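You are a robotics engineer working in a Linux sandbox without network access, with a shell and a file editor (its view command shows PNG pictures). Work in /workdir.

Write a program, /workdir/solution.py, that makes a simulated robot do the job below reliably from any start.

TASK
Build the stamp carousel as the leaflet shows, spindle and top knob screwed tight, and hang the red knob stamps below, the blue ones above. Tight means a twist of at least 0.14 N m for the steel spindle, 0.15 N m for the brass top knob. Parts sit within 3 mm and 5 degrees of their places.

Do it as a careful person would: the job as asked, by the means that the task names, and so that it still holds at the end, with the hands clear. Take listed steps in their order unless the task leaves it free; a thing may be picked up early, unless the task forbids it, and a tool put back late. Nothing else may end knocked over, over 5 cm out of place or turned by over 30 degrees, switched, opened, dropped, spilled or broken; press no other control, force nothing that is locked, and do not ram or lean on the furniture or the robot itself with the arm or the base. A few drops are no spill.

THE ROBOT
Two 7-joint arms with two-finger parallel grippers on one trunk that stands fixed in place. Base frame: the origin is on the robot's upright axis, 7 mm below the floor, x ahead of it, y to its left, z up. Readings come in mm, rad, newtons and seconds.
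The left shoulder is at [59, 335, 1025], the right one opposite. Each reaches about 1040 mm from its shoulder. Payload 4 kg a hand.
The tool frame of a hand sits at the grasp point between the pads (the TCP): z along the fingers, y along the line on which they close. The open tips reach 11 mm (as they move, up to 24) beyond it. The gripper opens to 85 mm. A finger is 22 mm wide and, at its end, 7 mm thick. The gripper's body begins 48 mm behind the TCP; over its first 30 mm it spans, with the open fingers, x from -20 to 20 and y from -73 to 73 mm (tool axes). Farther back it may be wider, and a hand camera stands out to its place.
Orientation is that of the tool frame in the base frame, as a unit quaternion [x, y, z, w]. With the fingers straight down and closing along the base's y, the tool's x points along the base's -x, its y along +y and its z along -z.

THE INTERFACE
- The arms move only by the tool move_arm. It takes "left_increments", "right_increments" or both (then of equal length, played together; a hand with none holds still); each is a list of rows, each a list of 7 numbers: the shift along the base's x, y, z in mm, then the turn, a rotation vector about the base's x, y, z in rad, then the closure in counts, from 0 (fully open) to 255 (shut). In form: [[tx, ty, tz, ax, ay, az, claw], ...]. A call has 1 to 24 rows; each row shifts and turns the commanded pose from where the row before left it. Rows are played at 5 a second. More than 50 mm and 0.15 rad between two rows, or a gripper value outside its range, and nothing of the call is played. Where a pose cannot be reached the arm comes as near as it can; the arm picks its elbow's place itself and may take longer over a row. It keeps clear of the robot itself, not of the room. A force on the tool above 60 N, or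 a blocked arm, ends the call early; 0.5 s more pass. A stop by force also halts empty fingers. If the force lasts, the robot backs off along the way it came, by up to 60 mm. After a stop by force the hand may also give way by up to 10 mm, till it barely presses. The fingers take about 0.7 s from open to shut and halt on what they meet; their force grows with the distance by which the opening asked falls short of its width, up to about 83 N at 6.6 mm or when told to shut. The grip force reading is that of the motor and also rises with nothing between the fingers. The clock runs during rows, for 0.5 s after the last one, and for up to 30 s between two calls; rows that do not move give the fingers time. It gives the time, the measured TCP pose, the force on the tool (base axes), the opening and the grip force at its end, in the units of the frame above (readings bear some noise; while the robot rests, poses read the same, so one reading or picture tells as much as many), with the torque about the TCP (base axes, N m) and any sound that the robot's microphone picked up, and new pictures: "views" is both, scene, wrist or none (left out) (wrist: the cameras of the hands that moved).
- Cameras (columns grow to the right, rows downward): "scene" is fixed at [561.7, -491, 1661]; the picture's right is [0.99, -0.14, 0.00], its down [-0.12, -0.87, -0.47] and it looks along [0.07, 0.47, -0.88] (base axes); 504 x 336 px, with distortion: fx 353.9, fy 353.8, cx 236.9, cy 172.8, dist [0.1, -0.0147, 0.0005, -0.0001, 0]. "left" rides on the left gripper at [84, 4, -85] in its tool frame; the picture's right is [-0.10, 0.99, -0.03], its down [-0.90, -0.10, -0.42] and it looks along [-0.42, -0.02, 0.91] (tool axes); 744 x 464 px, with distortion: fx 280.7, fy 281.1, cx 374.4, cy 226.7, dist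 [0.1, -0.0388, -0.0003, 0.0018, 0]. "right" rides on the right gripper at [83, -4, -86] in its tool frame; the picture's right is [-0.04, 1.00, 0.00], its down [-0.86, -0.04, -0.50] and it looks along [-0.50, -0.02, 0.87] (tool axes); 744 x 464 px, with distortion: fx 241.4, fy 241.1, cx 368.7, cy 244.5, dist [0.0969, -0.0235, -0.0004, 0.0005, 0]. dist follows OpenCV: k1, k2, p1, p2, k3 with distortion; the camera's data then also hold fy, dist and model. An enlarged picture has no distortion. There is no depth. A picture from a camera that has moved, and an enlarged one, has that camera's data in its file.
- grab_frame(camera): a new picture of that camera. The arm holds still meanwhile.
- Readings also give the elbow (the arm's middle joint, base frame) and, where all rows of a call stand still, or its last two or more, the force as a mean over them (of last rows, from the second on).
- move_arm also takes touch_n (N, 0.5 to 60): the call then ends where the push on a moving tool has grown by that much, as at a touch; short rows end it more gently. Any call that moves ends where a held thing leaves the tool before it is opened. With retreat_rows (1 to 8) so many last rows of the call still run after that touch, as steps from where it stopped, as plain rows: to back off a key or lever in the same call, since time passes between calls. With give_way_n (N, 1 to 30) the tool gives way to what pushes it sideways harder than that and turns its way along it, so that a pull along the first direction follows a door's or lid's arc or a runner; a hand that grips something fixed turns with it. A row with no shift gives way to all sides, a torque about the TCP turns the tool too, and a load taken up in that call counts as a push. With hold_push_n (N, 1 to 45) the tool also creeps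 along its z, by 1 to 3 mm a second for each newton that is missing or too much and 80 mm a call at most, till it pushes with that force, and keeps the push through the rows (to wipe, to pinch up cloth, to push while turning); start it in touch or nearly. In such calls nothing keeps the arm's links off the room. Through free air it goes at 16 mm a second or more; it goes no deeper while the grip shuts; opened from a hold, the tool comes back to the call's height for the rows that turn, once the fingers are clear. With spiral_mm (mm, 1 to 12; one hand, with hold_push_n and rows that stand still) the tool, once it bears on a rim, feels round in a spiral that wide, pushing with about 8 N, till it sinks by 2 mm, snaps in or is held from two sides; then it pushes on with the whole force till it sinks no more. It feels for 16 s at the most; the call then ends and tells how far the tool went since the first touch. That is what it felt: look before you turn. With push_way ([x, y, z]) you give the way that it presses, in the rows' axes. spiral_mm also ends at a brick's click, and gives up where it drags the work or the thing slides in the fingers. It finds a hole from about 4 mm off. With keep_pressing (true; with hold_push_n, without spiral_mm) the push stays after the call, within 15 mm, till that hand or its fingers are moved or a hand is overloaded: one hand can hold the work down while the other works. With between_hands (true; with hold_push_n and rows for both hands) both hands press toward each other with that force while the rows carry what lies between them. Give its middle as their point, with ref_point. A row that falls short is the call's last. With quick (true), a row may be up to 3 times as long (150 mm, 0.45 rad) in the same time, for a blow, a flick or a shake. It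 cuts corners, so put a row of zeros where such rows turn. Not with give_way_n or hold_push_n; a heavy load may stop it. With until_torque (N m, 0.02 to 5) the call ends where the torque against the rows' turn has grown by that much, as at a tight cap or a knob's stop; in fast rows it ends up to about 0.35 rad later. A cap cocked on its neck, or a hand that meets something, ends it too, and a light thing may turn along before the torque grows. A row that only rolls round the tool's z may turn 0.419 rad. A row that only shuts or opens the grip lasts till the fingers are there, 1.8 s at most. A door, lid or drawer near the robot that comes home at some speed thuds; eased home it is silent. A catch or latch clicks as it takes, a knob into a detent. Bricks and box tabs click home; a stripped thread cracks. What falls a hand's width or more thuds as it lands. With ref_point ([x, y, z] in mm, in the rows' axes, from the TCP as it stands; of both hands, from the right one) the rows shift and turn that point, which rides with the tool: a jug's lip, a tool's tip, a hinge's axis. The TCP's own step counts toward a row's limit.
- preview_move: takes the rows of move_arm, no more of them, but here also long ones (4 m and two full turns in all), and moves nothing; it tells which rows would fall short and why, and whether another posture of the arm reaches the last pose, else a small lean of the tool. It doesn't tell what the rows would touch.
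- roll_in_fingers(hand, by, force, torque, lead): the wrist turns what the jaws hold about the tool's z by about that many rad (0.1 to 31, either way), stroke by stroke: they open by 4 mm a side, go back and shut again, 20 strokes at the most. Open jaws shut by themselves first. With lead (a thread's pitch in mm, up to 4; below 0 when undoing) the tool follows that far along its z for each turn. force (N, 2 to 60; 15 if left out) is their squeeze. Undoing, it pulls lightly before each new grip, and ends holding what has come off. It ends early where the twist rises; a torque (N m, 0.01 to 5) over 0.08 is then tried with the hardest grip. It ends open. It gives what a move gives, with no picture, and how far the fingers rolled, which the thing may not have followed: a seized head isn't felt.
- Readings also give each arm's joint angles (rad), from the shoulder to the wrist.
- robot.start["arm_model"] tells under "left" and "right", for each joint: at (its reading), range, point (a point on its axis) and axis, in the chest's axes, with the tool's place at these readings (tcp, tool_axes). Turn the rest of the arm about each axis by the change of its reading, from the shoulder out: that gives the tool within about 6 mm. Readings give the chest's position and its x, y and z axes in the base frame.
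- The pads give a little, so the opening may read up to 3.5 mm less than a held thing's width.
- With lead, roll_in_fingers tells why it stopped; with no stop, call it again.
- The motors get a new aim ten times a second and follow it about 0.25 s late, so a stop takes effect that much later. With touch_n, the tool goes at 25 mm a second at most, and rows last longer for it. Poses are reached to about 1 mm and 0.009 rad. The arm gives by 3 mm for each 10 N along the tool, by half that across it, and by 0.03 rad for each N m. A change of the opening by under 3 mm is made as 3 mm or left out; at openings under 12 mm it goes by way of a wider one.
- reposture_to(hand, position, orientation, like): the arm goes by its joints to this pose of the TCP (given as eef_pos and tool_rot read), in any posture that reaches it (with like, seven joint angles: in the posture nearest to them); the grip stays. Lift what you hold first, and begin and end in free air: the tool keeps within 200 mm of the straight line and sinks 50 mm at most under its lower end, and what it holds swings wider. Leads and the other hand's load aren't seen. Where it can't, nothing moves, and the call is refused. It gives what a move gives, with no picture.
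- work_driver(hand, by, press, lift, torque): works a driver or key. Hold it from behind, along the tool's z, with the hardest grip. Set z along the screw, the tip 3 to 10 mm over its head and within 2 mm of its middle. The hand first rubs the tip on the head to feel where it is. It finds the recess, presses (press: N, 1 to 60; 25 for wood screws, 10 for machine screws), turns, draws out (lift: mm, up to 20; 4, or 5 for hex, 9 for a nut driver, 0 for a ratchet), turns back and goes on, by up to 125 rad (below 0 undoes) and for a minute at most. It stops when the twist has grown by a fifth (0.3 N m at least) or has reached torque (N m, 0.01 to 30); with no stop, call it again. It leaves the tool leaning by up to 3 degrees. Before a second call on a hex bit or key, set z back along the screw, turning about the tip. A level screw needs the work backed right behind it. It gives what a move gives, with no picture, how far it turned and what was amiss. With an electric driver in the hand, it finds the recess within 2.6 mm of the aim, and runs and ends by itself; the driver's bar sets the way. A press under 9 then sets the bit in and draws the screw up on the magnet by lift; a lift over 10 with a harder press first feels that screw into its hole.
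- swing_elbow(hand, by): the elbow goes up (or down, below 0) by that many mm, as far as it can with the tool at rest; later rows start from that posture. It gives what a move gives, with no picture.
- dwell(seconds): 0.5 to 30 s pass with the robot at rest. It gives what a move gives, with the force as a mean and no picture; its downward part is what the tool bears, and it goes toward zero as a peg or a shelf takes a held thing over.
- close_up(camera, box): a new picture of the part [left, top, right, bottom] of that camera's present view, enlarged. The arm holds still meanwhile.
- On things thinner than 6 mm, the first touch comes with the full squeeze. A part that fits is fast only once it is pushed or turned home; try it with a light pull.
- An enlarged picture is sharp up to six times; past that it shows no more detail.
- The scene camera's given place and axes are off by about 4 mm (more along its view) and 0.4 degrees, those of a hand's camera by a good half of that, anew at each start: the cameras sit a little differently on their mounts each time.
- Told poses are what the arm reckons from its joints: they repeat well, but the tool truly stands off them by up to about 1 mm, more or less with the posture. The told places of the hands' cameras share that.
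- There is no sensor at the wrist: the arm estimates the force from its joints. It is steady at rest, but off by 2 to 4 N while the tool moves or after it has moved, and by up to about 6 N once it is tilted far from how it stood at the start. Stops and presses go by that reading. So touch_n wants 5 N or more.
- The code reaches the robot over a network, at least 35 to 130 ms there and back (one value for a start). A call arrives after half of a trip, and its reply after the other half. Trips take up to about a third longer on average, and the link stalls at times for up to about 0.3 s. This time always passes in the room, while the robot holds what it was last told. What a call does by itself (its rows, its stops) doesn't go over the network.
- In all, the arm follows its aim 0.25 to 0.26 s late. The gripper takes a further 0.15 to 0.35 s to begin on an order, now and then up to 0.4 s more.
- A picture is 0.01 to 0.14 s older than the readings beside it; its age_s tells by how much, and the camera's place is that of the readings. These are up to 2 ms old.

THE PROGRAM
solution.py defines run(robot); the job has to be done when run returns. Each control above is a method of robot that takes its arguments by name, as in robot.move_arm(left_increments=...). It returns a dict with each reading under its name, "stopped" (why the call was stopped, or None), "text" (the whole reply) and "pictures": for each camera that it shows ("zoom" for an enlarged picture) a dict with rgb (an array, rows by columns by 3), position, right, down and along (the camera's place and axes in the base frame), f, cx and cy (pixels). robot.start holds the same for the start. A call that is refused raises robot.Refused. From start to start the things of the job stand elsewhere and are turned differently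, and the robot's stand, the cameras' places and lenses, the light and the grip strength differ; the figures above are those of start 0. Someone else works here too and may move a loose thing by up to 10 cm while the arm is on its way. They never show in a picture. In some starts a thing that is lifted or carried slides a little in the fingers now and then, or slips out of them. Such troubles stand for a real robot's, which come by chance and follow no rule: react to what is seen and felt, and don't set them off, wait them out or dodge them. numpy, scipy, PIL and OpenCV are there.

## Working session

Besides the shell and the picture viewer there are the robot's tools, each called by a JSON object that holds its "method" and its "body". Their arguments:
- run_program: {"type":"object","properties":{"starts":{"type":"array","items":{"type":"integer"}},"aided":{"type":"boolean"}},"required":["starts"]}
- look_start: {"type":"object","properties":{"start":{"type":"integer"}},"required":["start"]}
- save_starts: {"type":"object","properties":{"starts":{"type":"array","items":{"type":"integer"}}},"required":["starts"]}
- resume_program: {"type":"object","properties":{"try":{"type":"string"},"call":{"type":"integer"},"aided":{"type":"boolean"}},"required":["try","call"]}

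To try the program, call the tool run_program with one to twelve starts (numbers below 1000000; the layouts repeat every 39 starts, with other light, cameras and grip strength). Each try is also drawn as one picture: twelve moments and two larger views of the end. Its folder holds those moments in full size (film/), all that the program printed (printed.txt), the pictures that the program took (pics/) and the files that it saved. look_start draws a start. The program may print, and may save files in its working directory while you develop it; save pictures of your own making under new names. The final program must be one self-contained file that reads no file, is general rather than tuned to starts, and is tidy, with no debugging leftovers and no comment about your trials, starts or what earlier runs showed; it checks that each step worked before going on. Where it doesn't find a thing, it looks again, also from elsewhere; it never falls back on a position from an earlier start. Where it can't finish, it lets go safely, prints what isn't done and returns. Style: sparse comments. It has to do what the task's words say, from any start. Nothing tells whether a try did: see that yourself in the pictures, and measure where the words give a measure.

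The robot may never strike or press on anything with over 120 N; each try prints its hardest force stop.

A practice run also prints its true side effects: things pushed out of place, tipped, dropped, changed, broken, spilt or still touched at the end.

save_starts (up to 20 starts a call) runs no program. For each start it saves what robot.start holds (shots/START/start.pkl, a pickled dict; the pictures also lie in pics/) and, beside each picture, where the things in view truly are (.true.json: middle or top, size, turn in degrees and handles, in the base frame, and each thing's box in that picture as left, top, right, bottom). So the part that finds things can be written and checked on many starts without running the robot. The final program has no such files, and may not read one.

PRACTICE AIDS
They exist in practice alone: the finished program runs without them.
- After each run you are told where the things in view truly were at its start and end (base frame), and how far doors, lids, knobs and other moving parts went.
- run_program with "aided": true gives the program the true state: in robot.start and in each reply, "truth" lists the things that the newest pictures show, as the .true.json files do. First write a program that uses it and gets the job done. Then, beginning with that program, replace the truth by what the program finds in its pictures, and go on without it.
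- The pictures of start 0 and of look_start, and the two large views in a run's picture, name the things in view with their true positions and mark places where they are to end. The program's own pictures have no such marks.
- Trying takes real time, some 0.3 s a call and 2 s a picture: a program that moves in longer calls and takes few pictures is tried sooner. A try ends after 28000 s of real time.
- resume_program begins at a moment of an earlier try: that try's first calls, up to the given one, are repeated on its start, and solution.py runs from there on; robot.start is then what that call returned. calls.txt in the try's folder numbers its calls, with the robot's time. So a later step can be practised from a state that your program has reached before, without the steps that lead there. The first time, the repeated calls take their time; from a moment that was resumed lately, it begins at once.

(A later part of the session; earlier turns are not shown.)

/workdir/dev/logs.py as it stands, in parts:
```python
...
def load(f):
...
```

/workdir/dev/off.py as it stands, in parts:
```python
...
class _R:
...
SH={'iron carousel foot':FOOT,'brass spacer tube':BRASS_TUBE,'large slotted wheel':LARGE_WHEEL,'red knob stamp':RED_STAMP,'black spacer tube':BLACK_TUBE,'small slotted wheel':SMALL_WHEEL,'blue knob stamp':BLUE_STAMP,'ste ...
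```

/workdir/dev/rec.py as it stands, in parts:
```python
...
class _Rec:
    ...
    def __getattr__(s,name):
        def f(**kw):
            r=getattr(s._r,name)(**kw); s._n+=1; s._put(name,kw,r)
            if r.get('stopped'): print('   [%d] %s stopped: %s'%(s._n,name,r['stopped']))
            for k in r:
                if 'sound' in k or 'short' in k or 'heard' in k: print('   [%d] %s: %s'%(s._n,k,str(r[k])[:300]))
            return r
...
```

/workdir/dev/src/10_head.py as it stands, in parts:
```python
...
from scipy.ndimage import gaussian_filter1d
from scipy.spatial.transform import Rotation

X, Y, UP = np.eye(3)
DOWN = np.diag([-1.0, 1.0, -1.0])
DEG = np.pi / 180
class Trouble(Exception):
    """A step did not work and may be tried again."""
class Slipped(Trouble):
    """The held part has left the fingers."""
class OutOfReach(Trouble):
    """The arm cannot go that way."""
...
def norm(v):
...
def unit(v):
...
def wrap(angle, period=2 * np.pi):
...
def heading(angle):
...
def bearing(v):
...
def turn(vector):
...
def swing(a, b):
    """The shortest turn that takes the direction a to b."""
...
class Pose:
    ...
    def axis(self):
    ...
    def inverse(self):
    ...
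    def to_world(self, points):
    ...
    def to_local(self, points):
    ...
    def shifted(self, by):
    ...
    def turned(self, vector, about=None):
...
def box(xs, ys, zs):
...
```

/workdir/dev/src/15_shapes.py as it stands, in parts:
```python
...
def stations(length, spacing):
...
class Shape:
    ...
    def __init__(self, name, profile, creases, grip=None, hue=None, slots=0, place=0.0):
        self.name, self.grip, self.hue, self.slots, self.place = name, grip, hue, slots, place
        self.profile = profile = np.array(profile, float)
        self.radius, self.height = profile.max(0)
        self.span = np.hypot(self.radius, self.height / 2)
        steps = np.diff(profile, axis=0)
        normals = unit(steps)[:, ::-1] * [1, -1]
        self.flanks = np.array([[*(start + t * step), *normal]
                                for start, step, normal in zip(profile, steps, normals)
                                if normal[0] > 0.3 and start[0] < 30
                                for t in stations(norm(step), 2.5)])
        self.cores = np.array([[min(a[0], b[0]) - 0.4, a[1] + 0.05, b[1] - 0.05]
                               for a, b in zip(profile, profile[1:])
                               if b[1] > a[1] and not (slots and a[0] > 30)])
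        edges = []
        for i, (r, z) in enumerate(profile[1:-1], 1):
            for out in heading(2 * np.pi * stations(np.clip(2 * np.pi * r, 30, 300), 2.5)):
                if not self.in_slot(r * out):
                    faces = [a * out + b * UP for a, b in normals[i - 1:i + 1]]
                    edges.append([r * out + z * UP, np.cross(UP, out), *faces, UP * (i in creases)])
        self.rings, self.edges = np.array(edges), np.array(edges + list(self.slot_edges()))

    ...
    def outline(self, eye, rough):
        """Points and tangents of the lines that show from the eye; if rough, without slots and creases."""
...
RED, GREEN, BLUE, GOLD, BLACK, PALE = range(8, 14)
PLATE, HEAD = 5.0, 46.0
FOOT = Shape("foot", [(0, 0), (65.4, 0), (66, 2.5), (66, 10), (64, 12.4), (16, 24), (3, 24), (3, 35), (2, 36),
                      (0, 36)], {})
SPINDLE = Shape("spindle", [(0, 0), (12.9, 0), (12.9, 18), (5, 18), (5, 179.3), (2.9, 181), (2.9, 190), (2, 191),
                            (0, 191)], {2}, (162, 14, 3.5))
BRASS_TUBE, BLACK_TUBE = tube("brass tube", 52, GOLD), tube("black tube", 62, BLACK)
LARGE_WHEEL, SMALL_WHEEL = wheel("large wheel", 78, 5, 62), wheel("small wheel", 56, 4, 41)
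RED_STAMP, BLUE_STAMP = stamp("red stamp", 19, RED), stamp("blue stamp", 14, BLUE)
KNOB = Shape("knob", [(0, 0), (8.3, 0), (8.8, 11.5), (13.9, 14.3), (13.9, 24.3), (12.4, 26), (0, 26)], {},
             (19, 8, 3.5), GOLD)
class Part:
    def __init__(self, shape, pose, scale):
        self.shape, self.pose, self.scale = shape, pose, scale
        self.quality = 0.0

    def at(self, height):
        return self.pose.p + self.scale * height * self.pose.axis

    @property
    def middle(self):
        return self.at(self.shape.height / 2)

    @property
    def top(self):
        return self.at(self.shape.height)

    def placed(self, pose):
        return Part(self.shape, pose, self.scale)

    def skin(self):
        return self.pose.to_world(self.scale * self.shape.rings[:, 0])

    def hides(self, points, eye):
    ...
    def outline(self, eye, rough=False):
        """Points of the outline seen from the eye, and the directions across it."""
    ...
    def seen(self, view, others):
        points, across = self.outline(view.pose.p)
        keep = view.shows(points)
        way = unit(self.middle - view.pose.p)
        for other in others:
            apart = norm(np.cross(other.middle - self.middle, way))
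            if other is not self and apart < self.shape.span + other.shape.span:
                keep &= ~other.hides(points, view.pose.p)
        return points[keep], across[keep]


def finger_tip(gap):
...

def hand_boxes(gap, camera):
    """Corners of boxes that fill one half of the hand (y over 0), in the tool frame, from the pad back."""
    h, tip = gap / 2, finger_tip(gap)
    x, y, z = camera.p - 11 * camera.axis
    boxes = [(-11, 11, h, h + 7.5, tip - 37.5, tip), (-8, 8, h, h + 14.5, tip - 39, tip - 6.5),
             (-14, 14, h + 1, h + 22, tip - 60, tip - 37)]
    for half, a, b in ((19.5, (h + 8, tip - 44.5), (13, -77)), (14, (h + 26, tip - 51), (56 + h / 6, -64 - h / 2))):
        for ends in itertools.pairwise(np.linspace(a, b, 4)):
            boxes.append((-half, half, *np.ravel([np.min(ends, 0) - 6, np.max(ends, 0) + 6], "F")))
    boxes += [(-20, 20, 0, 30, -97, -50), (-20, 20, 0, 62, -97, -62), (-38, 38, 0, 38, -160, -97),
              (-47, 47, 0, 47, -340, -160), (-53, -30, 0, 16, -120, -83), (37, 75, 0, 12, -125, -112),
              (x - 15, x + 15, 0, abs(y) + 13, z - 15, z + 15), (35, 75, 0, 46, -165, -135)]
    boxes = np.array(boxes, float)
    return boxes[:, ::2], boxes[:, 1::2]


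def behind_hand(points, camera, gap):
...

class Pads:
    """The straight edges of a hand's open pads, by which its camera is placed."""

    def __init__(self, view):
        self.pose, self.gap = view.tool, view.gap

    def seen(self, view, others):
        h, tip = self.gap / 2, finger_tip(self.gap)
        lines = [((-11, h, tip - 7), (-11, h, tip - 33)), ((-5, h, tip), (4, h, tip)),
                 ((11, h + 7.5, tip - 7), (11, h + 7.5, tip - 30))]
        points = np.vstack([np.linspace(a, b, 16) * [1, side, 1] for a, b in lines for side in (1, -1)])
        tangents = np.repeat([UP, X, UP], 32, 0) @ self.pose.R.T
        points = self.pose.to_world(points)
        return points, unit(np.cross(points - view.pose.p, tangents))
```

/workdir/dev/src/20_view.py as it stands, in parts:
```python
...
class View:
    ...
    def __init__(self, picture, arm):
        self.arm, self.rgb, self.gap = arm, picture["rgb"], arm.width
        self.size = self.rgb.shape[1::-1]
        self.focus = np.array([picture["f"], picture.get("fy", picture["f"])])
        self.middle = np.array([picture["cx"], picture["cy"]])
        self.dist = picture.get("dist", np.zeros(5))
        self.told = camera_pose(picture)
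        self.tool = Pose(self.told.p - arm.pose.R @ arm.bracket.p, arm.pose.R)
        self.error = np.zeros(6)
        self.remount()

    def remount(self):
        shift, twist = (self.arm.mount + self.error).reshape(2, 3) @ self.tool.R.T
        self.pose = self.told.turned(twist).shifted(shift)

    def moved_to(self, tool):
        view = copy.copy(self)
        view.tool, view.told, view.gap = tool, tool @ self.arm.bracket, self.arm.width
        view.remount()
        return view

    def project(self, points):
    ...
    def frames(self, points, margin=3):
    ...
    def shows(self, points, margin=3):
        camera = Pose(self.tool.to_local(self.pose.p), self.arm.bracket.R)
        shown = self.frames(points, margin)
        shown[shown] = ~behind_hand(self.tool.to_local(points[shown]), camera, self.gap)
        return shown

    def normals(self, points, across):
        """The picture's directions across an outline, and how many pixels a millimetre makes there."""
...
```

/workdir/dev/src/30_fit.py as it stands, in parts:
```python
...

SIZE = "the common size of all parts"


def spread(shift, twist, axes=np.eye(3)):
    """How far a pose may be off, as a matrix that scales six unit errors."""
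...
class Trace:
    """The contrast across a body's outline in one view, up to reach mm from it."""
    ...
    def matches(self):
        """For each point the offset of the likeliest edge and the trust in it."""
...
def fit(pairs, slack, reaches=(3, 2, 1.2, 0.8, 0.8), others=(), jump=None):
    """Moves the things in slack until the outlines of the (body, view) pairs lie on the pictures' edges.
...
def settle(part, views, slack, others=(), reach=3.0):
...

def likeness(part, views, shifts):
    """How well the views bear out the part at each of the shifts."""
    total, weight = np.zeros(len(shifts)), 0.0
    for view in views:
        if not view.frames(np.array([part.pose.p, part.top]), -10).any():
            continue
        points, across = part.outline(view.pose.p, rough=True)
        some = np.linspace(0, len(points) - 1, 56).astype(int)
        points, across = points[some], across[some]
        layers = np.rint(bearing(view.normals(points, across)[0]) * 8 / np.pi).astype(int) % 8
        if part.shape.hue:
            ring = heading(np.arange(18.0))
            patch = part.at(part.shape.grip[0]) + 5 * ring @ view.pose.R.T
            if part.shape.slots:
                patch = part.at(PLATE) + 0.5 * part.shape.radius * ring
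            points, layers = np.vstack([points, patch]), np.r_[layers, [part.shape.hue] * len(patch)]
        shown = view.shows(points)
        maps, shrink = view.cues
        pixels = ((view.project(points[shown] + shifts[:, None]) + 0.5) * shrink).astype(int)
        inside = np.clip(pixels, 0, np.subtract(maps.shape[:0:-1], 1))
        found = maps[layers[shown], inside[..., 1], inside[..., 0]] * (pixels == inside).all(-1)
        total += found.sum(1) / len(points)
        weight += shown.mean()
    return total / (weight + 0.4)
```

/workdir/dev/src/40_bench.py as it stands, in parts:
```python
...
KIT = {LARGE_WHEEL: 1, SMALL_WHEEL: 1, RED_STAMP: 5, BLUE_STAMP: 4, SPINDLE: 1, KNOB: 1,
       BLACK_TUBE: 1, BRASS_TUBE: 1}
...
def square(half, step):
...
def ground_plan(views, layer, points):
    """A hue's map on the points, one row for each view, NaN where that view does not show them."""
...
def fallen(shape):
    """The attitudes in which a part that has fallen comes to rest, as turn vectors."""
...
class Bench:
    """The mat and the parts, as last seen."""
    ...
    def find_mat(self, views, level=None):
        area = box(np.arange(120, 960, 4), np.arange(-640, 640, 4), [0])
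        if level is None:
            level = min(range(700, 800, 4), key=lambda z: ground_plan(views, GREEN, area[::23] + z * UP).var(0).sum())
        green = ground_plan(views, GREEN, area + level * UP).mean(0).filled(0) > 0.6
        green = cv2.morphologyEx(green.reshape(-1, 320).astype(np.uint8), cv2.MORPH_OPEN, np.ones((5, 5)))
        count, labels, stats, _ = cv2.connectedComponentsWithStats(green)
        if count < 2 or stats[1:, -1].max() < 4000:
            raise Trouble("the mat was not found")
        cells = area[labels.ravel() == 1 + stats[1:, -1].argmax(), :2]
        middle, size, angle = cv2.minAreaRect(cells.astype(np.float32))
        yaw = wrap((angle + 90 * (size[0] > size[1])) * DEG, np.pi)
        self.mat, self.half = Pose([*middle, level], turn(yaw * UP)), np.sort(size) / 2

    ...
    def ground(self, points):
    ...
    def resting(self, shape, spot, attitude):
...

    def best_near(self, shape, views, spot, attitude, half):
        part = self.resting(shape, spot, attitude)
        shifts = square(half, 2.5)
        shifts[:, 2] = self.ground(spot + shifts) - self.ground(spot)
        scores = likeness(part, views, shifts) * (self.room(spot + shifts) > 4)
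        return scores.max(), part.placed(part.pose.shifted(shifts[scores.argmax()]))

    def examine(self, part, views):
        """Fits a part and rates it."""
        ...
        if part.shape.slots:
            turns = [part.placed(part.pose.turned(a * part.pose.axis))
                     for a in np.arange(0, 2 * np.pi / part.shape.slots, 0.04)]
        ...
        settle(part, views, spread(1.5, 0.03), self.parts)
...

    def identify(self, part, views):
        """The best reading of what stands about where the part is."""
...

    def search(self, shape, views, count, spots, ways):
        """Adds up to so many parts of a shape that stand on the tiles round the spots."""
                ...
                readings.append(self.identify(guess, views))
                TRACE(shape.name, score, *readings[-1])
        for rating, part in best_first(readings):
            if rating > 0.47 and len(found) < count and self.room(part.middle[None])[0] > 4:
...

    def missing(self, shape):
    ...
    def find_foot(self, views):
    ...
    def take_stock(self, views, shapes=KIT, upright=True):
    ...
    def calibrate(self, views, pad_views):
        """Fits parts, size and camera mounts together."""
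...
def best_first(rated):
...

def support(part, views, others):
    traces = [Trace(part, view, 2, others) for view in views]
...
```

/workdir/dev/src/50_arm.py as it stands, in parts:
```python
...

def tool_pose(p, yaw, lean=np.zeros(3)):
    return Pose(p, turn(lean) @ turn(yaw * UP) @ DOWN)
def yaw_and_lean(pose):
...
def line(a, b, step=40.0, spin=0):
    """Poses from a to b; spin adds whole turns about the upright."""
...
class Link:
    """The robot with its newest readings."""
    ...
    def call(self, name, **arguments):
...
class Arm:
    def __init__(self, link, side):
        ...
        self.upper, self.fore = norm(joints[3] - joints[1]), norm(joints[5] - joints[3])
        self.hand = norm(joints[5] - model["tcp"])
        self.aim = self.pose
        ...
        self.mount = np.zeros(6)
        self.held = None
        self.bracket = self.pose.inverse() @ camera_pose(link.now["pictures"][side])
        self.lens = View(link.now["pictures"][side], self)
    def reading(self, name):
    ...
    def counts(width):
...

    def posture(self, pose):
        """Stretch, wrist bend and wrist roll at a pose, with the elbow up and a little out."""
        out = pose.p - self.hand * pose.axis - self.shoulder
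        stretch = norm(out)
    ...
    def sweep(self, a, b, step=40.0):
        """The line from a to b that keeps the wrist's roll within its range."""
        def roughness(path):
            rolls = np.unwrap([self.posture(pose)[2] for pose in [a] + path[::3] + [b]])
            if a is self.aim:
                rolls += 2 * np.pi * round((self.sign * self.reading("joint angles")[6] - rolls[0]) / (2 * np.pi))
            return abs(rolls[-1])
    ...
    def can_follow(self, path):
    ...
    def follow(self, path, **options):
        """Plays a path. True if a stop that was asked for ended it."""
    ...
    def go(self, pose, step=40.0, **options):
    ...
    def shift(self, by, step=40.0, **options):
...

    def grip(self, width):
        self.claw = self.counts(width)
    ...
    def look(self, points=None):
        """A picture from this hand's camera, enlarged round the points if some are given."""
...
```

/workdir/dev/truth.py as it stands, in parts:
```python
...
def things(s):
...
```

View /workdir/my/pads_009_start17.png

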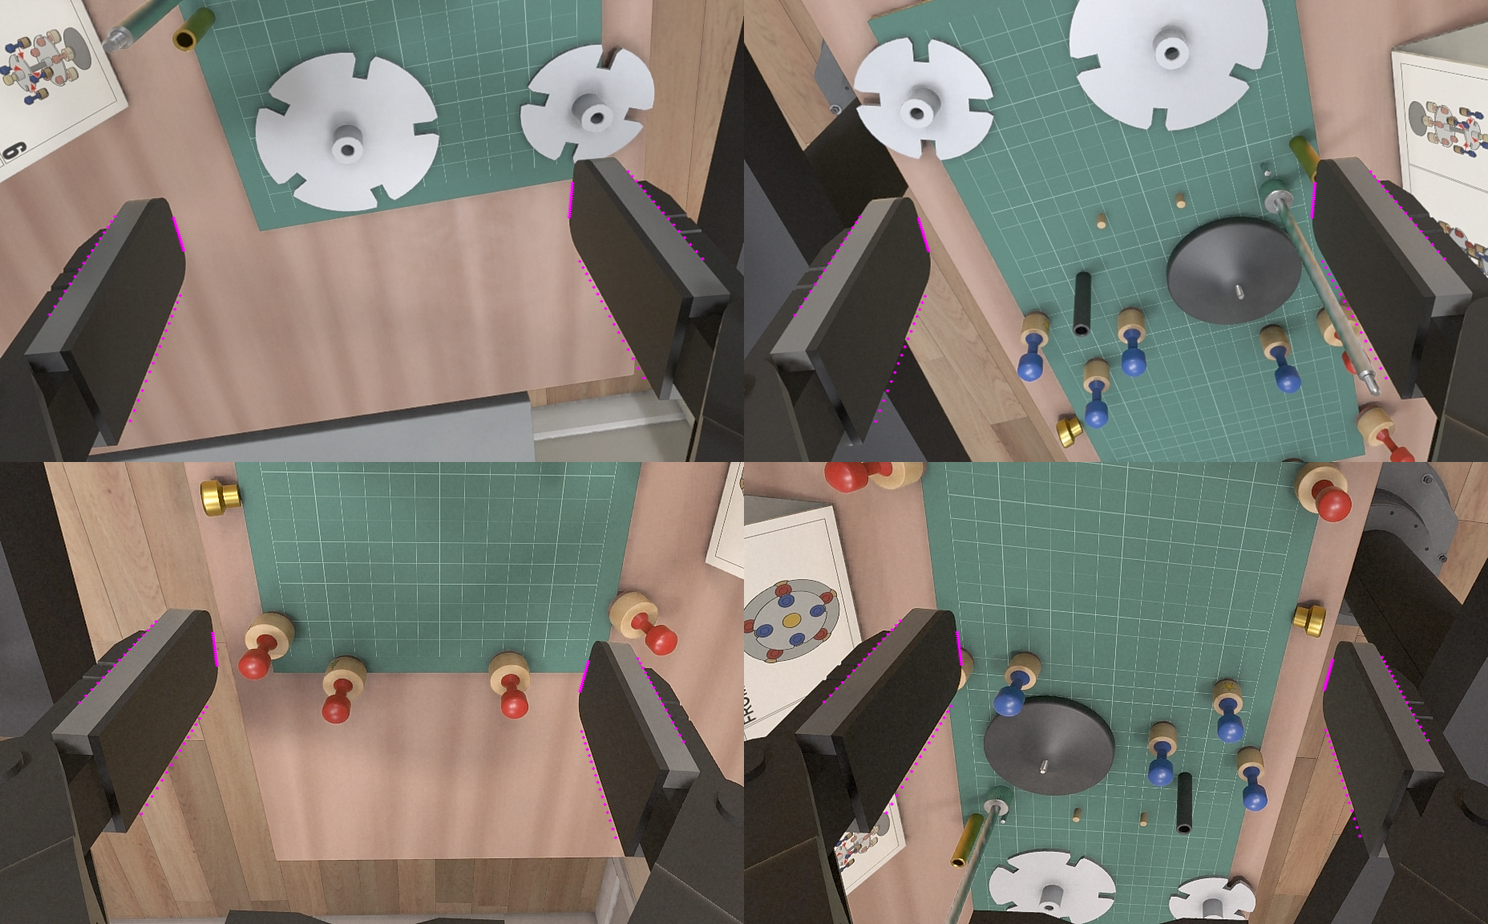

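```bash
cd /workdir && python3 - <<'E'
f='/workdir/dev/src/15_shapes.py'
s=open(f).read()
i=s.index('def hand_boxes'); j=s.index('class Pads')
s=s[:i]+'''class Hand:
    """A gripper as boxes that fill its half with y over 0, from the pad back."""

    def __init__(self, pose, gap, camera):
        h, tip = gap / 2, finger_tip(gap)
        x, y, z = camera.p - 11 * camera.axis
        boxes = [(-11, 11, h, h + 7.5, tip - 37.5, tip), (-8, 8, h, h + 14.5, tip - 39, tip - 6.5),
                 (-14, 14, h + 1, h + 22, tip - 60, tip - 37)]
        links = [(19.5, (h + 8, tip - 44.5), (13, -77)), (14, (h + 26, tip - 51), (56 + h / 6, -64 - h / 2))]
        for half, a, b in links:
            for ends in itertools.pairwise(np.linspace(a, b, 4)):
                boxes.append((-half, half, *np.ravel([np.min(ends, 0) - 6, np.max(ends, 0) + 6], "F")))
        boxes += [(-20, 20, 0, 30, -97, -50), (-20, 20, 0, 62, -97, -62), (-38, 38, 0, 38, -160, -97),
                  (-47, 47, 0, 47, -340, -160), (-53, -30, 0, 16, -120, -83), (37, 75, 0, 12, -125, -112),
                  (x - 15, x + 15, 0, abs(y) + 13, z - 15, z + 15), (35, 75, 0, 46, -165, -135)]
        self.pose, self.boxes = pose, np.array(boxes, float).reshape(-1, 3, 2)
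        corners = np.vstack([box(*sides) for sides in self.boxes])
        self.corners = np.stack([corners, corners * MIRROR], 1).reshape(-1, 16, 3)

    def hides(self, points, eye, count=None):
        low, high = np.moveaxis(self.boxes[:count] + [-0.8, 0.8], -1, 0)
        points, eye, hidden = self.pose.to_local(points), self.pose.to_local(eye), False
        for side in (1, MIRROR):
            ray = ((points - eye) * side + 1e-9)[..., None, :]
            a, b = (low - eye * side) / ray, (high - eye * side) / ray
            enter, leave = np.minimum(a, b).max(-1), np.maximum(a, b).min(-1)
            hidden = hidden | ((enter < leave) & (enter < 1) & (enter > 0)).any(-1)
        return hidden

    def distance(self, points):
        """From the nearest of some points in the tool frame."""
        points = points[(abs(points[:, :2] - [20, 0]) < 115).all(1) & (points[:, 2] < 65)]
        points[:, 1] = abs(points[:, 1])
        outside = np.maximum(self.boxes[..., 0] - points[:, None], points[:, None] - self.boxes[..., 1])
        return norm(np.maximum(outside, 0)).min(initial=40.0)


'''+s[j:]
s=s.replace('''            apart = norm(np.cross(other.middle - self.middle, way))
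            if other is not self and apart < self.shape.span + other.shape.span:
''','''            aside = (isinstance(other, Part)
                     and norm(np.cross(other.middle - self.middle, way)) > self.shape.span + other.shape.span)
            if other is not self and not aside:
''')
s=s.replace('''        edges = []
''','''        self.cloud = np.vstack([r * heading(2 * np.pi * stations(r + 4, 1)) + z * UP
                                for start, step in zip(profile, steps)
                                for r, z in np.linspace(start + step, start, int(norm(step) / 7) + 1, endpoint=False)])
        edges = []
''').replace('self.shape.rings[:, 0])','self.shape.cloud)')
s=s.replace('''    def placed(self, pose):''','''    @property
    def width(self):
        """Across the band by which it is held."""
        height = self.shape.grip[0]
        return 2 * self.scale * max(r + 0.4 for r, low, high in self.shape.cores if low < height < high)

    def placed(self, pose):''').replace('        self.quality = 0.0\n','        self.quality, self.evidence = 0.0, 0\n')
open(f,'w').write(s)
f='/workdir/dev/src/10_head.py'
s=open(f).read()
s=s.replace('DEG =','MIRROR = np.array([1, -1, 1])\nDEG =').replace('from scipy.spatial','from scipy.optimize import linear_sum_assignment\nfrom scipy.spatial')
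open(f,'w').write(s)
f='/workdir/dev/src/20_view.py'
s=open(f).read()
s=s.replace('''        camera = Pose(self.tool.to_local(self.pose.p), self.arm.bracket.R)
''','').replace('~behind_hand(self.tool.to_local(points[shown]), camera, self.gap)','~self.hand.hides(points[shown], self.pose.p, count=10)')
s=s.replace('''        self.error = np.zeros(6)
''','''        self.hand, self.error = Hand(self.tool, self.gap, arm.bracket), np.zeros(6)
''').replace('''.shifted(shift)
''','''.shifted(shift)
        self.hand.pose = self.tool.shifted(self.tool.R @ self.error[:3])
''').replace('''        view.tool, view.told, view.gap = tool, tool @ self.arm.bracket, self.arm.width
''','''        view.tool, view.told, view.hand = tool, tool @ self.arm.bracket, hand or copy.copy(self.hand)
''').replace('def moved_to(self, tool)','def moved_to(self, tool, hand=None)')
open(f,'w').write(s)
f='/workdir/dev/src/30_fit.py'
s=open(f).read()
i=s.index('def likeness')
s=s[:i]+'''def likeness(part, views, shifts=np.zeros((1, 3)), edges=56):
    """How well the views bear out the part's outline and hue at each of the shifts."""
    total, weight = np.zeros(len(shifts)), 0.0
    for view in views:
        if not view.frames(np.array([part.pose.p, part.top]), -10).any():
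            continue
        points, across = part.outline(view.pose.p, rough=True)
        some = np.linspace(0, len(points) - 1, edges).astype(int)
        points, across = points[some], across[some]
        layers = np.rint(bearing(view.normals(points, across)[0]) * 8 / np.pi).astype(int) % 8
        if part.shape.hue:
            ring = heading(np.arange(18.0))
            patch = part.at(part.shape.grip[0]) + 5 * ring @ view.pose.R.T
            if part.shape.slots:
                patch = part.at(PLATE) + 0.5 * part.shape.radius * ring
            points, layers = np.vstack([points, patch]), np.r_[layers, [part.shape.hue] * len(patch)]
        shown = view.shows(points)
        maps, shrink = view.cues
        pixels = ((view.project(points[shown] + shifts[:, None]) + 0.5) * shrink).astype(int)
        inside = np.clip(pixels, 0, np.subtract(maps.shape[:0:-1], 1))
        found = maps[layers[shown], inside[..., 1], inside[..., 0]] * (pixels == inside).all(-1)
        total += found.sum(1) / len(points)
        weight += shown.mean()
    return total / (weight + 0.4)


def rating(part, views):
    """Of a part that has just been fitted: over SURE where it is plainly there."""
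    if part.shape.hue and likeness(part, views, edges=0)[0] < 0.25:
        return 0.0
    return (part.quality + likeness(part, views)[0]) / 2


def support(part, views, others):
    traces = [Trace(part, view, 2, others) for view in views]
    return sum(t.matches()[1].sum() for t in traces if len(t.points))


def find_slots(wheel, views, others):
    poses = [wheel.pose.turned(a * wheel.pose.axis)
             for a in wrap(np.arange(0, 2 * np.pi / wheel.shape.slots, 0.04), 2 * np.pi / wheel.shape.slots)]
    others = [other for other in others if other is not wheel]
    wheel.pose = max(poses, key=lambda pose: support(wheel.placed(pose), views, others))


'''
s=s.replace('SIZE = "the common size of all parts"\n','SIZE = "the common size of all parts"\nLIKELY, SURE = 0.47, 0.6\n')
open(f,'w').write(s)
f='/workdir/dev/src/40_bench.py'
s=open(f).read()
s=s[:s.index('def support(')]
i=s.index('            turns = [part.placed'); j=s.index('    def identify')
s=s[:i]+'''            find_slots(part, views, self.parts)
        settle(part, views, spread(1.5, 0.03), self.parts)
        return rating(part, views) - 0.01 * part.pose.tilt, part

'''+s[j:]
s=s.replace('0.62','SURE').replace('0.47','LIKELY').replace('rating > SURE for rating, _','rated > SURE for rated, _').replace('for rating, part in','for rated, part in').replace('if rating > LIKELY','if rated > LIKELY')
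s=s.replace('''        green = ground_plan(views, GREEN, area + level * UP).mean(0).filled(0) > 0.6
        green = cv2.morphologyEx(green.reshape(-1, 320).astype(np.uint8), cv2.MORPH_OPEN, np.ones((5, 5)))
''','''        green = ground_plan(views, GREEN, area + level * UP).mean(0).filled(0).reshape(-1, 320)
        self.bare = area[cv2.erode(green, np.ones((11, 11))).ravel() > 0.6][::29] + level * UP
        green = cv2.morphologyEx(np.uint8(green > 0.6), cv2.MORPH_OPEN, np.ones((5, 5)))
''')
s=s.replace('''    def best_near(''','''    def cloud(self, without):
        return np.vstack([part.skin() for part in self.parts if part is not without])

    def headroom(self, points):
        """How far the points are above the table and before the leaflet that leans behind the mat."""
        x, _, z = self.mat.to_local(points).T
        before = (self.half[0] + 40 - x) * np.sin(60 * DEG) + z * np.cos(60 * DEG)
        return np.minimum(points[:, 2] - self.ground(points), np.where(z > 30, before, np.inf))

    def best_near(''')
s=s.replace('''                TRACE(shape.name, score, *readings[-1])
''','''                TRACE(shape.name, score, *readings[-1])  # DEV
''')
open(f,'w').write(s)
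f='/workdir/dev/src/50_arm.py'
s=open(f).read()
s=s.replace('self.hand = norm','self.palm = norm').replace('self.hand * pose','self.palm * pose').replace('        self.held = None\n','        self.held = self.hold = self.perch = None\n')
s=s.replace('''    def posture(self''','''    def hand(self, gap=None):
        return Hand(self.pose, gap or self.width, self.bracket)

    def posture(self''')
s=s.rstrip()+'''

    def viewpoint(self, position, points):
        """An easy pose at a position from which the camera shows the points."""
        hand, way = self.hand(NARROW), points.mean(0) - position

        def cost(pose):
            view = self.lens.moved_to(pose, hand)
            aside = 1 - unit(points.mean(0) - view.pose.p) @ view.pose.axis
            return (4 * self.strain(pose) ** 2 + 3 * (1 - view.shows(points, 15).mean()) + aside
                    + 0.15 * abs(self.posture(pose)[2]) + 0.3 * (np.pi - pose.tilt))
        leans = [share * swing(-UP, unit(way)) - ahead * Y for share in (0, 0.3, 0.6) for ahead in (0, 0.2, 0.4)]
        return min((tool_pose(position, yaw, lean) for yaw in YAWS[::2] for lean in leans), key=cost)


'''
s=s.replace('def tool_pose(','YAWS = np.arange(24) * np.pi / 12\nNARROW, WIDE = 14.0, 85.3\n\n\ndef tool_pose(')
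open(f,'w').write(s)
E
cat > dev/src/60_plan.py <<'E'
# ---------------------------------------------------------------- planning

NEVER = 1000.0


class Planner:
    """Rates poses of an arm's hand among the things on the table, leaving out the part that it handles."""

    def __init__(self, job, arm, part=None, gap=None):
        self.bench, self.arm, self.part, self.whim = job.bench, arm, part, job.whim
        self.hand = arm.hand(gap)
        self.cloud = job.bench.cloud(part)

    def clearance(self, pose, hold=None):
        room = min(self.hand.distance(pose.to_local(self.cloud)),
                   self.bench.headroom(pose.to_world(self.hand.corners[2:].reshape(-1, 3))).min())
        if hold:
            points, shape = (pose @ hold).to_local(self.cloud) / self.part.scale, self.part.shape
            outside = [norm(points[:, :2]) - shape.radius, abs(points[:, 2] - shape.height / 2) - shape.height / 2]
            room = min(room, np.hypot(*np.maximum(outside, 0)).min())
        return room

    def choose(self, options, ample=12.0):
        """The cost of the best of some short lists of poses, and that list."""
        def effort(poses):
            strain = max(self.arm.strain(pose) for pose in (poses[0].shifted(45 * UP), poses[-1]))
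            roll = self.arm.posture(poses[0])[2]
            return 3 * strain ** 2 + NEVER * (strain > 1.3) + 0.05 * roll ** 2 + self.whim()
        best = NEVER, None
        for cost, poses in sorted(((effort(poses), poses) for poses in options), key=lambda pair: pair[0]):
            if cost >= best[0]:
                break
            room = min(self.clearance(pose) for pose in poses)
            cost += 6 * max(0.0, 1 - room / ample) ** 2 + NEVER * (room < 1.5)
            if cost < best[0]:
                best = cost, poses
        return best

    def grasp(self, slant):
        """The best grasp of the part where it lies."""
        options = []
        for yaw in YAWS if self.part.pose.tilt < 0.6 else self.level_yaws():
            pose = self.part.pose @ Pose(0 * UP, turn(yaw * UP)) @ grip_on(self.part, slant)
            pads = pose.to_world(self.hand.corners[0]) + 2 * pose.axis
            pose = pose.shifted(UP * max(0.0, (self.bench.ground(pads) + 1 - pads[:, 2]).max()))
            if pose.tilt > 2.1:
                options.append([pose.shifted(-45 * pose.axis), pose])
        return self.choose(options)

    def level_yaws(self):
        return bearing(self.part.pose.R[2]) + np.array([0, np.pi])

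    def placing(self, hold, way, yaws=YAWS):
        """The best way for the hand to take the part through some poses, turned as it likes about its axis."""
        return self.choose([[pose @ Pose(0 * UP, turn(yaw * UP)) @ hold.inverse() for pose in way] for yaw in yaws])

    def route(self, goal):
        """The lowest path to the goal that clears everything."""
        start, hold = self.arm.aim, self.arm.hold
        for height in max(start.p[2], goal.p[2]) + np.arange(0, 400, 20):
            a, b = (pose.shifted((height - pose.p[2]) * UP) for pose in (start, goal))
            across = self.arm.sweep(a, b, 15)
            if all(self.clearance(pose, hold) > np.clip(norm(pose.p - goal.p) / 2, 3, 18) for pose in across):
                break
        return line(start, a) + self.arm.sweep(a, b) + line(b, goal, 30)


def grip_on(part, slant):
    """The tool's pose in the frame of the part; a slant above 0 leans the part's top toward the camera."""
    height, reach, _ = part.shape.grip
    band = Pose(part.scale * height * UP, DOWN @ turn(slant * Y))
    return band.shifted((reach - finger_tip(part.width)) * band.axis)


def opening(part):
    return part.width + 14


E
cat > dev/src/70_job.py <<'E'
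# ---------------------------------------------------------------- the job

SEAT = {SPINDLE: 24, BRASS_TUBE: 42, LARGE_WHEEL: 94, BLACK_TUBE: 118, SMALL_WHEEL: 180, KNOB: 205}
TWIST = {SPINDLE: 0.2, KNOB: 0.21}
SLANTS = {SPINDLE: [0], KNOB: [0], BRASS_TUBE: [0.4, 0.46], LARGE_WHEEL: [0.4, 0.46]}
ANY_SLANT = [0, 0.2, -0.2, 0.4, -0.4, 0.6]
SURVEY = [(500, 110, 1.57, 0), (580, 80, 3.14, 0.3), (400, 90, 3.14, 0.22), (420, 300, 3.14, 0.2),
          (580, 320, 3.14, 0.3), (490, 330, 4.6, 0)]


class Job:
    def __init__(self, robot):
        self.link = Link(robot)
        self.arms = [Arm(self.link, side) for side in ("left", "right")]
        self.bench = Bench()
        self.built, self.hung = {}, {}
        self.failures, self.dice = 0, np.random.default_rng(0)

    def whim(self):
        """Noise on the planner's costs, so that a second attempt differs from the first."""
        return 0.5 * self.failures * self.dice.random()

    def other(self, arm):
        return self.arms[arm is self.arms[0]]

    @property
    def carousel(self):
        return [self.bench.foot, *self.built.values(), *self.hung.values()]

    def loose(self, shape):
        return [part for part in self.bench.parts if part.shape is shape and part not in self.carousel]

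    # ------------------------------------------------------------ moving

    def travel(self, arm, goal):
        path = Planner(self, arm, arm.held).route(goal)
        if not arm.can_follow(path):
            arm.raise_elbow()
            if not arm.can_follow(path):
                raise OutOfReach("the way is out of reach")
        arm.follow(path + [goal] * 2)

    def park(self, arm):
        """Takes a hand aside, to where its camera watches the carousel."""
        foot = self.bench.foot
        if arm.perch is None:
            x, y, z = foot.pose.p
            position = np.array([np.clip(x - 50, 400, 520), arm.sign * max(arm.sign * y + 370, 370), z + 300])
            arm.perch = arm.viewpoint(position, foot.pose.p + box([-60, 60], [-60, 60], [20, 150, 280]))
        if norm(arm.aim.p - arm.perch.p) > 1:
            self.travel(arm, arm.perch)
            arm.grip(NARROW)

    def call_in(self, arm):
        self.park(self.other(arm))
        return arm

    # ------------------------------------------------------------ looking

    def overview(self, offset=0.0):
        """Pictures of the whole table from both hands, and of their open pads."""
        views, pad_views = [], []
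        for arm in self.arms:
            if self.bench.parts:
                self.park(arm)
            else:
                arm.shift(max(0.0, 1050 - arm.aim.p[2]) * UP)
                arm.sweep_to(tool_pose([400, arm.sign * 420, 1070], np.pi))
        for arm in self.arms:
            aside = arm.aim
            for x, y, yaw, lean in SURVEY:
                arm.claw = arm.counts(NARROW if lean else WIDE)
                arm.sweep_to(tool_pose([x - abs(offset) / 2, arm.sign * (y + offset), 1040], arm.sign * yaw, -lean * Y))
                views.append(arm.look())
                if not lean and not self.bench.parts:
                    pad_views.append(arm.look(arm.pose.to_world(box([-16, 16], [-58, 58], [-20, 18]))))
            arm.claw = arm.counts(NARROW)
            arm.sweep_to(aside)
        return views, pad_views

    def survey(self):
        bench = self.bench
        bench.parts = []
        views, pad_views = self.overview(20.0 * self.failures)
        for arm in self.arms:
            arm.mount = np.zeros(6)
            fit([(Pads(view), view) for view in pad_views if view.arm is arm],
                {arm: spread([1.8, 1.8, 4], 0, arm.bracket.R)}, (4, 2, 1, 0.8), jump=arm)
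        for view in views:
            view.remount()
        bench.find_mat(views)
        bench.find_foot(views)
        bench.take_stock(views, [RED_STAMP, LARGE_WHEEL, SMALL_WHEEL])
        bench.calibrate(views, pad_views)
        bench.take_stock(views)
        bench.take_stock(views, upright=False)
        bench.calibrate(views, pad_views)
        bench.foot.pose = Pose(bench.foot.pose.p)
        NOTE("survey", bench.scale, bench.mat.p, bench.foot.pose.p, [a.mount[:3] for a in self.arms], [k.name for k in KIT if bench.missing(k)])  # DEV

    def look_again(self):
        """Checks all loose parts from new places and searches for those that are not where they were."""
        bench = self.bench
        views, _ = self.overview(self.dice.uniform(-20, 60))
        for part in [part for shape in KIT for part in self.loose(shape)]:
            if rating(settle(part, views, spread(2, 0.03), bench.parts), views) < LIKELY + 0.05:
                bench.parts.remove(part)
        self.check_stamps(views)
        bench.take_stock(views)
        bench.take_stock(views, upright=False)
        NOTE("again", [k.name for k in KIT if bench.missing(k)])  # DEV

    def look_around(self, spot, half):
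        """Pictures of a place from three sides."""
        arm = self.call_in(self.arms[int(spot[1] < 0)])
        region = spot + box([-half, half], [-half, half], [-25, 25])
        arm.claw = arm.counts(NARROW)
        views = []
        for aside in ([-70, -110], [-10, 0], [-70, 110]):
            x, y = spot[:2] + aside
            position = np.array([np.clip(x, 330, 620), y, self.bench.mat.p[2] + 280])
            self.travel(arm, arm.viewpoint(position, region))
            views.append(arm.look(region))
        return views

    def inspect(self, part):
        """Makes sure how a part lies that does not plainly stand upright."""
        bench = self.bench
        views = self.look_around(part.middle, part.shape.span + 15)
        bench.parts.remove(part)
        rated, found = bench.identify(part, views, thorough=True)
        NOTE("inspect", part.shape.name, rated, found.middle, found.pose.tilt / DEG); SNAP("inspect", views, [found])  # DEV
        if rated < LIKELY:
            raise Trouble(f"the {part.shape.name} is not where it was")
        found.inspected = True
        bench.parts.append(found)

    def find_moved(self, part):
        """Searches round the place from which a part has gone."""
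        bench = self.bench
        views = self.look_around(part.middle, 140)
        bench.parts.remove(part)
        spots = part.middle + square(100, 50)
        if not bench.search(part.shape, views, 1, spots, [0 * UP]):
            bench.search(part.shape, views, 1, spots, fallen(part.shape))

    def stock(self, shape):
        """The loose parts of a shape, each well enough known to be picked up."""
        if not self.loose(shape):
            self.look_again()
        for part in self.loose(shape):
            afloat = abs(part.pose.p[2] - self.bench.ground(part.pose.p))
            if not part.inspected and (part.pose.tilt > 4 * DEG or afloat > 3 or part.quality < 0.55):
                self.inspect(part)
        if not self.loose(shape):
            raise Trouble(f"no {shape.name} was found")
        return self.loose(shape)

    def watch(self, arm, points):
        """Pictures from both hands, placed by the carousel that they show, and what may hide things in them."""
        foot = self.bench.foot
        points = np.vstack([points, *(part.skin() for part in self.carousel)])
        points = (points[:, None] + box([-6, 6], [-6, 6], [-6, 6])).reshape(-1, 3)
        views = [hand.look(points) for hand in (arm, self.other(arm))]
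        others = self.bench.parts + [views[0].hand]
        core = [foot, *self.built.values()]
        wheels = {part: spread(0.2, [0.005, 0.005, 0.03]) for part in core if part.shape.slots}
        for view in views:
            fit([(part, view) for part in core], {view: spread([1.5, 1.5, 0.8], 0, view.tool.R.T)}, (3, 1.5), others,
                jump=view)
        for part in wheels:
            find_slots(part, views, others)
        fit(list(itertools.product(core, views)), {**wheels, **{view: spread(0.6, 0.0005) for view in views}},
            (2, 1.2, 0.8), others)
        if foot.evidence > 20 and foot.quality < 0.35:
            raise Trouble("the carousel is not where it was")
        drift = views[0].tool.R @ views[0].error[:3]
        for part in self.carousel:
            part.pose = part.pose.shifted(-drift)
        for view in views:
            view.error[:3] -= drift @ view.tool.R
            view.remount()
        for (wheel, slot), part in self.hung.items():
            if norm(part.pose.p - hanging(wheel, slot).p) > 1.5:
                part.pose = hanging(wheel, slot)
        NOTE("  watch", drift, views[1].error[:3], [round(p.quality, 2) for p in core])  # DEV
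        return views, others

    def sight(self, arm):
        """Measures how the held part and the carousel stand to each other."""
        part = arm.held
        part.pose = arm.pose @ arm.hold
        views, others = self.watch(arm, part.skin())
        tool = views[0].tool
        readings = []
        for doubt in (1, 3, 5):
            part.pose = tool @ arm.hold
            settle(part, views, spread([doubt, 0.5, 1.5 * doubt], [0.01, 0.03 * doubt, 0.02], tool.R), others, 2 + doubt)
            readings.append((part.quality, part.pose))
            if part.quality > SURE:
                break
        part.quality, part.pose = best_first(readings)[0]
        NOTE("  sight", part.quality, (tool.inverse() @ part.pose).p - arm.hold.p, part.pose.tilt / DEG); SNAP("sight", views, self.carousel + [part], others)  # DEV
        if part.quality < 0.35:
            raise Slipped(f"the {part.shape.name} is not seen in the hand")
        arm.hold = tool.inverse() @ part.pose

    # ------------------------------------------------------------ handling

    def pick(self, arm, part, slant):
        self.call_in(arm)
        arm.claw = arm.counts(opening(part))
        planner = Planner(self, arm, part, opening(part))
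        _, poses = planner.grasp(slant)
        if not poses:
            raise Trouble(f"there is no room to grasp the {part.shape.name}")
        grasp = poses[-1]
        back = part.pose.axis if part.pose.tilt < 0.6 else -grasp.axis
        self.travel(arm, grasp.shifted((part.shape.height - part.shape.grip[0] + 36) * back))
        before = part.at(part.shape.grip[0])
        view = arm.look(part.middle + (part.skin() - part.middle) * 1.3)
        found = settle(part.placed(part.pose), [view], spread([2, 2, 0.4], [0.01, 0.01, 0.03]),
                       [other for other in self.bench.parts if other is not part])
        moved = found.at(part.shape.grip[0]) - before
        NOTE("pick", part.shape.name, arm.side, slant, before, moved, found.quality); SNAP("pick", [view], [found])  # DEV
        if found.quality < 0.45 or norm(moved) > 5:
            self.find_moved(part)
            raise Trouble(f"the {part.shape.name} is not where it was")
        part.pose = found.pose
        if arm.go(grasp.shifted(moved), 5, touch_n=9):
            arm.shift(50 * back)
            part.inspected, part.quality = False, 0
            raise Trouble(f"the fingers met something beside the {part.shape.name}")
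        arm.grip(part.width - part.shape.grip[2])
        if not -4 < arm.width - part.width < 2.5:
            self.let_go(arm, part, 50 * back)
            part.inspected, part.quality = False, 0
            raise Trouble(f"the fingers did not close on the {part.shape.name}")
        hold = arm.pose.inverse() @ part.pose
        arm.held, arm.hold = part, hold.shifted(-Y * arm.pose.to_local(part.at(part.shape.grip[0]))[1])
        arm.follow(line(arm.aim, arm.aim.shifted(18 * UP), 5) + [arm.aim.shifted(30 * UP)])

    def let_go(self, arm, part, away):
        if arm.held:
            part.pose = arm.pose @ arm.hold
        arm.held = arm.hold = None
        arm.grip(part.width + 10)
        arm.shift(away, 15)

    def put_down(self, arm, then=None):
        """Stands the held part on a bare spot of the mat where the arm named next can take it from above."""
        bench, part = self.bench, arm.held
        planner = Planner(self, arm, part, opening(part))
        bench.parts.remove(part)
        room = bench.room(bench.bare)
        bench.parts.append(part)

        def drawback(i):
            above = tool_pose(bench.bare[i] + 120 * UP, np.pi)
            return (4 * (then or arm).strain(above) + max(0, 90 - room[i]) / 20
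                    + norm(bench.bare[i] - arm.aim.p) / 300)
        spots = bench.bare[sorted(np.flatnonzero(room > part.shape.radius + 15), key=drawback)[:24:3]]
        upside_down = arm.hold.axis[2] > 0.3
        ways = fallen(part.shape)[:24:2] if upside_down else [0 * UP]
        plans = [planner.placing(arm.hold, [bench.resting(part.shape, spot, way).pose]) for spot in spots for way in ways]
        _, poses = min(((cost + 0.02 * i, poses) for i, (cost, poses) in enumerate(plans)), key=lambda plan: plan[0],
                       default=(NEVER, None))
        if not poses:
            raise Trouble(f"there is no room to put the {part.shape.name} down")
        goal = poses[0] @ arm.hold
        self.travel(arm, poses[0].shifted(25 * UP))
        part.pose = arm.pose @ arm.hold
        view = arm.look(part.middle + (part.skin() - part.middle) * 1.4)
        if settle(part, [view], spread([1.5, 0.3, 1.5], [0.01, 0.08, 0.01], view.tool.R), reach=4).quality > LIKELY:
            arm.hold = view.tool.inverse() @ part.pose
        NOTE("put down", part.shape.name, goal.p, part.quality); SNAP("down", [view], [part])  # DEV
        self.carry(arm, goal.shifted(8 * UP), 5, touch_n=8)
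        self.lower(arm, 16)
        self.let_go(arm, part, 45 * UP if part.shape is SPINDLE else -45 * arm.aim.axis)
        part.inspected, part.quality = False, 0

    def carry(self, arm, goal, step=40.0, **options):
        """Takes the held part straight to a pose, without turning it about its own axis."""
        now = arm.pose @ arm.hold
        return arm.go(arm.aim.turned(swing(now.axis, goal.axis), now.p).shifted(goal.p - now.p), step, **options)

    def lower(self, arm, depth):
        """Lowers the held part until it rests on something, and eases off."""
        if arm.shift(-depth * UP, 1.2, touch_n=6):
            arm.shift(0.3 * UP)
            return True
        return False

    def align(self, arm, goal, tolerance):
        """Brings the held part to the pose that goal() names on the carousel, by sight."""
        for _ in range(4):
            self.sight(arm)
            part = arm.held
            error = max(norm((part.at(z) - goal().p)[:2]) for z in (0, min(part.shape.height, 50)))
            self.carry(arm, goal(), 10)
            if error < tolerance:
                return
        raise Trouble(f"the {arm.held.shape.name} could not be lined up")

    def fetch(self, shape, ways):
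        """Picks up a part with the hand that can best take it along one of the ways; returns hand and way."""
        for _ in range(4):
            for arm in self.arms:
                if arm.held:
                    planner = Planner(self, arm, arm.held, arm.held.width + 10)
                    costs = [planner.placing(arm.hold, way)[0] for way in ways]
                    if min(costs) < NEVER:
                        return arm, int(np.argmin(costs))
                    self.put_down(arm)
            parts = self.stock(shape)
            grips = list(itertools.product(self.arms, SLANTS.get(shape, ANY_SLANT)))
            taking = np.array([[Planner(self, arm, part, opening(part)).grasp(slant)[0] if part.pose.tilt < 0.6
                                else NEVER for arm, slant in grips] for part in parts])
            placing = np.array([[Planner(self, arm, parts[0], parts[0].width + 10).placing(
                grip_on(parts[0], slant).inverse(), way)[0] for arm, slant in grips] for way in ways])
            costs = taking[:, None] + placing
            pairs = zip(*linear_sum_assignment(np.minimum(costs.min(2), 12)))
            i, j = min(pairs, key=lambda pair: costs[pair].min())
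            NOTE("fetch", shape.name, taking[i].min(), placing[j].min(), costs[i, j].min())  # DEV
            if placing[j].min() >= NEVER:
                raise OutOfReach(f"the place of the {shape.name} is out of reach")
            if costs[i, j].min() < placing[j].min() + 7:
                arm, slant = grips[costs[i, j].argmin()]
                self.pick(arm, parts[i], slant)
                return arm, j
            self.move_over(parts[i], grips[placing[j].argmin()][0])
        raise Trouble(f"no good grasp on the {shape.name} was found")

    def move_over(self, part, then):
        """Stands up a part that has fallen, or brings one into better reach."""
        slants = ANY_SLANT
        if part.pose.tilt > 0.6:
            if part.shape in (BRASS_TUBE, BLACK_TUBE) and part.pose.axis @ (part.middle - [420, 0, part.middle[2]]) > 0:
                part.pose = part.pose.turned(np.pi * part.pose.R[:, 0], part.middle)
            slants = [side * (part.pose.tilt - lean) for side in (1, -1) for lean in (0.5, 0.65, 0.8, 0.95)]
        arm, slant = min(itertools.product(self.arms, slants),
                         key=lambda grip: Planner(self, grip[0], part, opening(part)).grasp(grip[1])[0]
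                         + 2 * abs(grip[1] - 0.1))
        self.pick(arm, part, slant)
        self.put_down(arm, then)

    def bring(self, arm, way, yaws=YAWS):
        _, poses = Planner(self, arm, arm.held, arm.held.width + 10).placing(arm.hold, way, yaws)
        if not poses:
            raise OutOfReach(f"the {arm.held.shape.name} cannot be placed as it is held")
        self.travel(arm, poses[0])

    # ------------------------------------------------------------ the spindle and what goes on it

    def on_axis(self, height):
        return Pose(self.bench.foot.at(height))

    def mount(self, shape):
        """Puts a part on the foot's stud or on the spindle."""
        tip, yaws = 36 if shape is SPINDLE else 215, YAWS
        if shape is SMALL_WHEEL:
            yaws = bearing(self.built[LARGE_WHEEL].pose.R[:, 0]) + np.arange(20) * np.pi / 10
        way = [self.on_axis(tip + 16), self.on_axis(SEAT[shape])]
        arm, _ = self.fetch(shape, [way])
        part = arm.held
        self.bring(arm, way, yaws)
        self.align(arm, lambda: self.on_axis(tip + 5), 0.7)

        def above_seat():
            return (arm.pose @ arm.hold).p[2] - self.on_axis(SEAT[shape]).p[2]
        touched = self.lower(arm, 24)
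        if not touched and above_seat() > 6:
            touched = arm.shift((5 - above_seat()) * UP, 5, touch_n=10)
        if not touched:
            self.lower(arm, above_seat() + 4)
        NOTE("  lowered", above_seat(), arm.reading("ft_force"))  # DEV
        if above_seat() > (8 if shape in TWIST else 3):
            arm.shift((self.on_axis(tip + 16).p - (arm.pose @ arm.hold).p)[2] * UP, 10)
            raise Trouble(f"the {shape.name} did not go on")
        if shape in TWIST:
            self.let_go(arm, part, 0 * UP)
            self.built[shape] = part
            self.driver = arm
            return
        away = UP if arm.aim.tilt > 2.9 else -arm.aim.axis
        self.let_go(arm, part, 35 * away)
        self.confirm(arm, part)

    def confirm(self, arm, part):
        """Checks that a part sits in its place on the spindle."""
        self.built.pop(part.shape, None)
        yaw = turn(bearing(part.pose.R[:, 0]) * UP)
        views, others = self.watch(arm, part.skin())
        part.pose = seat = Pose(self.on_axis(SEAT[part.shape]).p, yaw)
        if part.shape.slots:
            find_slots(part, views, others)
        settle(part, views, spread([0.4, 0.4, 2.5], [0.005, 0.005, 0.03]), others)
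        NOTE("  confirm", part.shape.name, part.pose.p - seat.p, part.quality); SNAP("confirm", views, self.carousel + [part], others)  # DEV
        if part.quality < 0.4 or norm(part.pose.p - seat.p) > 2.7:
            raise Trouble(f"the {part.shape.name} does not sit in its place")
        part.pose = Pose(seat.p, turn(bearing(part.pose.R[:, 0]) * UP))
        self.built[part.shape] = part

    def tighten(self, shape):
        arm, part = self.driver, self.built[shape]
        yaw, _ = yaw_and_lean(arm.aim)
        height = (part.pose @ grip_on(part, 0)).p[2]
        arm.go(tool_pose([*self.bench.foot.pose.p[:2], height], yaw), 5)
        for _ in range(5):
            reply = self.link.call("roll_in_fingers", hand=arm.side, by=15, force=20, torque=TWIST[shape], lead=1.0)
            arm.resume()
            NOTE("  roll", reply.get("fingers rolled"), reply.get("strokes"), arm.pose.p, arm.width, reply["stopped"])  # DEV
            if "torque asked" in (reply["stopped"] or ""):
                break
        else:
            raise Trouble(f"the {shape.name} did not come tight")
        arm.grip(part.width + 12)
        arm.shift((part.shape.height - part.shape.grip[0] + 30) * UP, 15)
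        self.confirm(arm, part)

    # ------------------------------------------------------------ the stamps

    def hang(self, shape, wheel):
        slots = [slot for slot in range(wheel.shape.slots) if (wheel, slot) not in self.hung]
        outside = wheel.shape.radius - wheel.shape.place
        ways = [[hanging(wheel, slot, outside + shape.radius + 9, 5), hanging(wheel, slot)] for slot in slots]
        arm, choice = self.fetch(shape, ways)
        part, slot = arm.held, slots[choice]
        self.bring(arm, ways[choice])
        self.sight(arm)
        self.carry(arm, hanging(wheel, slot, outside + shape.radius + 5, 5), 10)
        self.carry(arm, hanging(wheel, slot, outside + 8, 5), 5, touch_n=8)
        self.align(arm, lambda: hanging(wheel, slot, outside + 7, 4.5), 1.5)
        self.carry(arm, hanging(wheel, slot, -0.2, 4.5), 2.5, touch_n=6)
        short = norm(((arm.pose @ arm.hold).p - hanging(wheel, slot).p)[:2])
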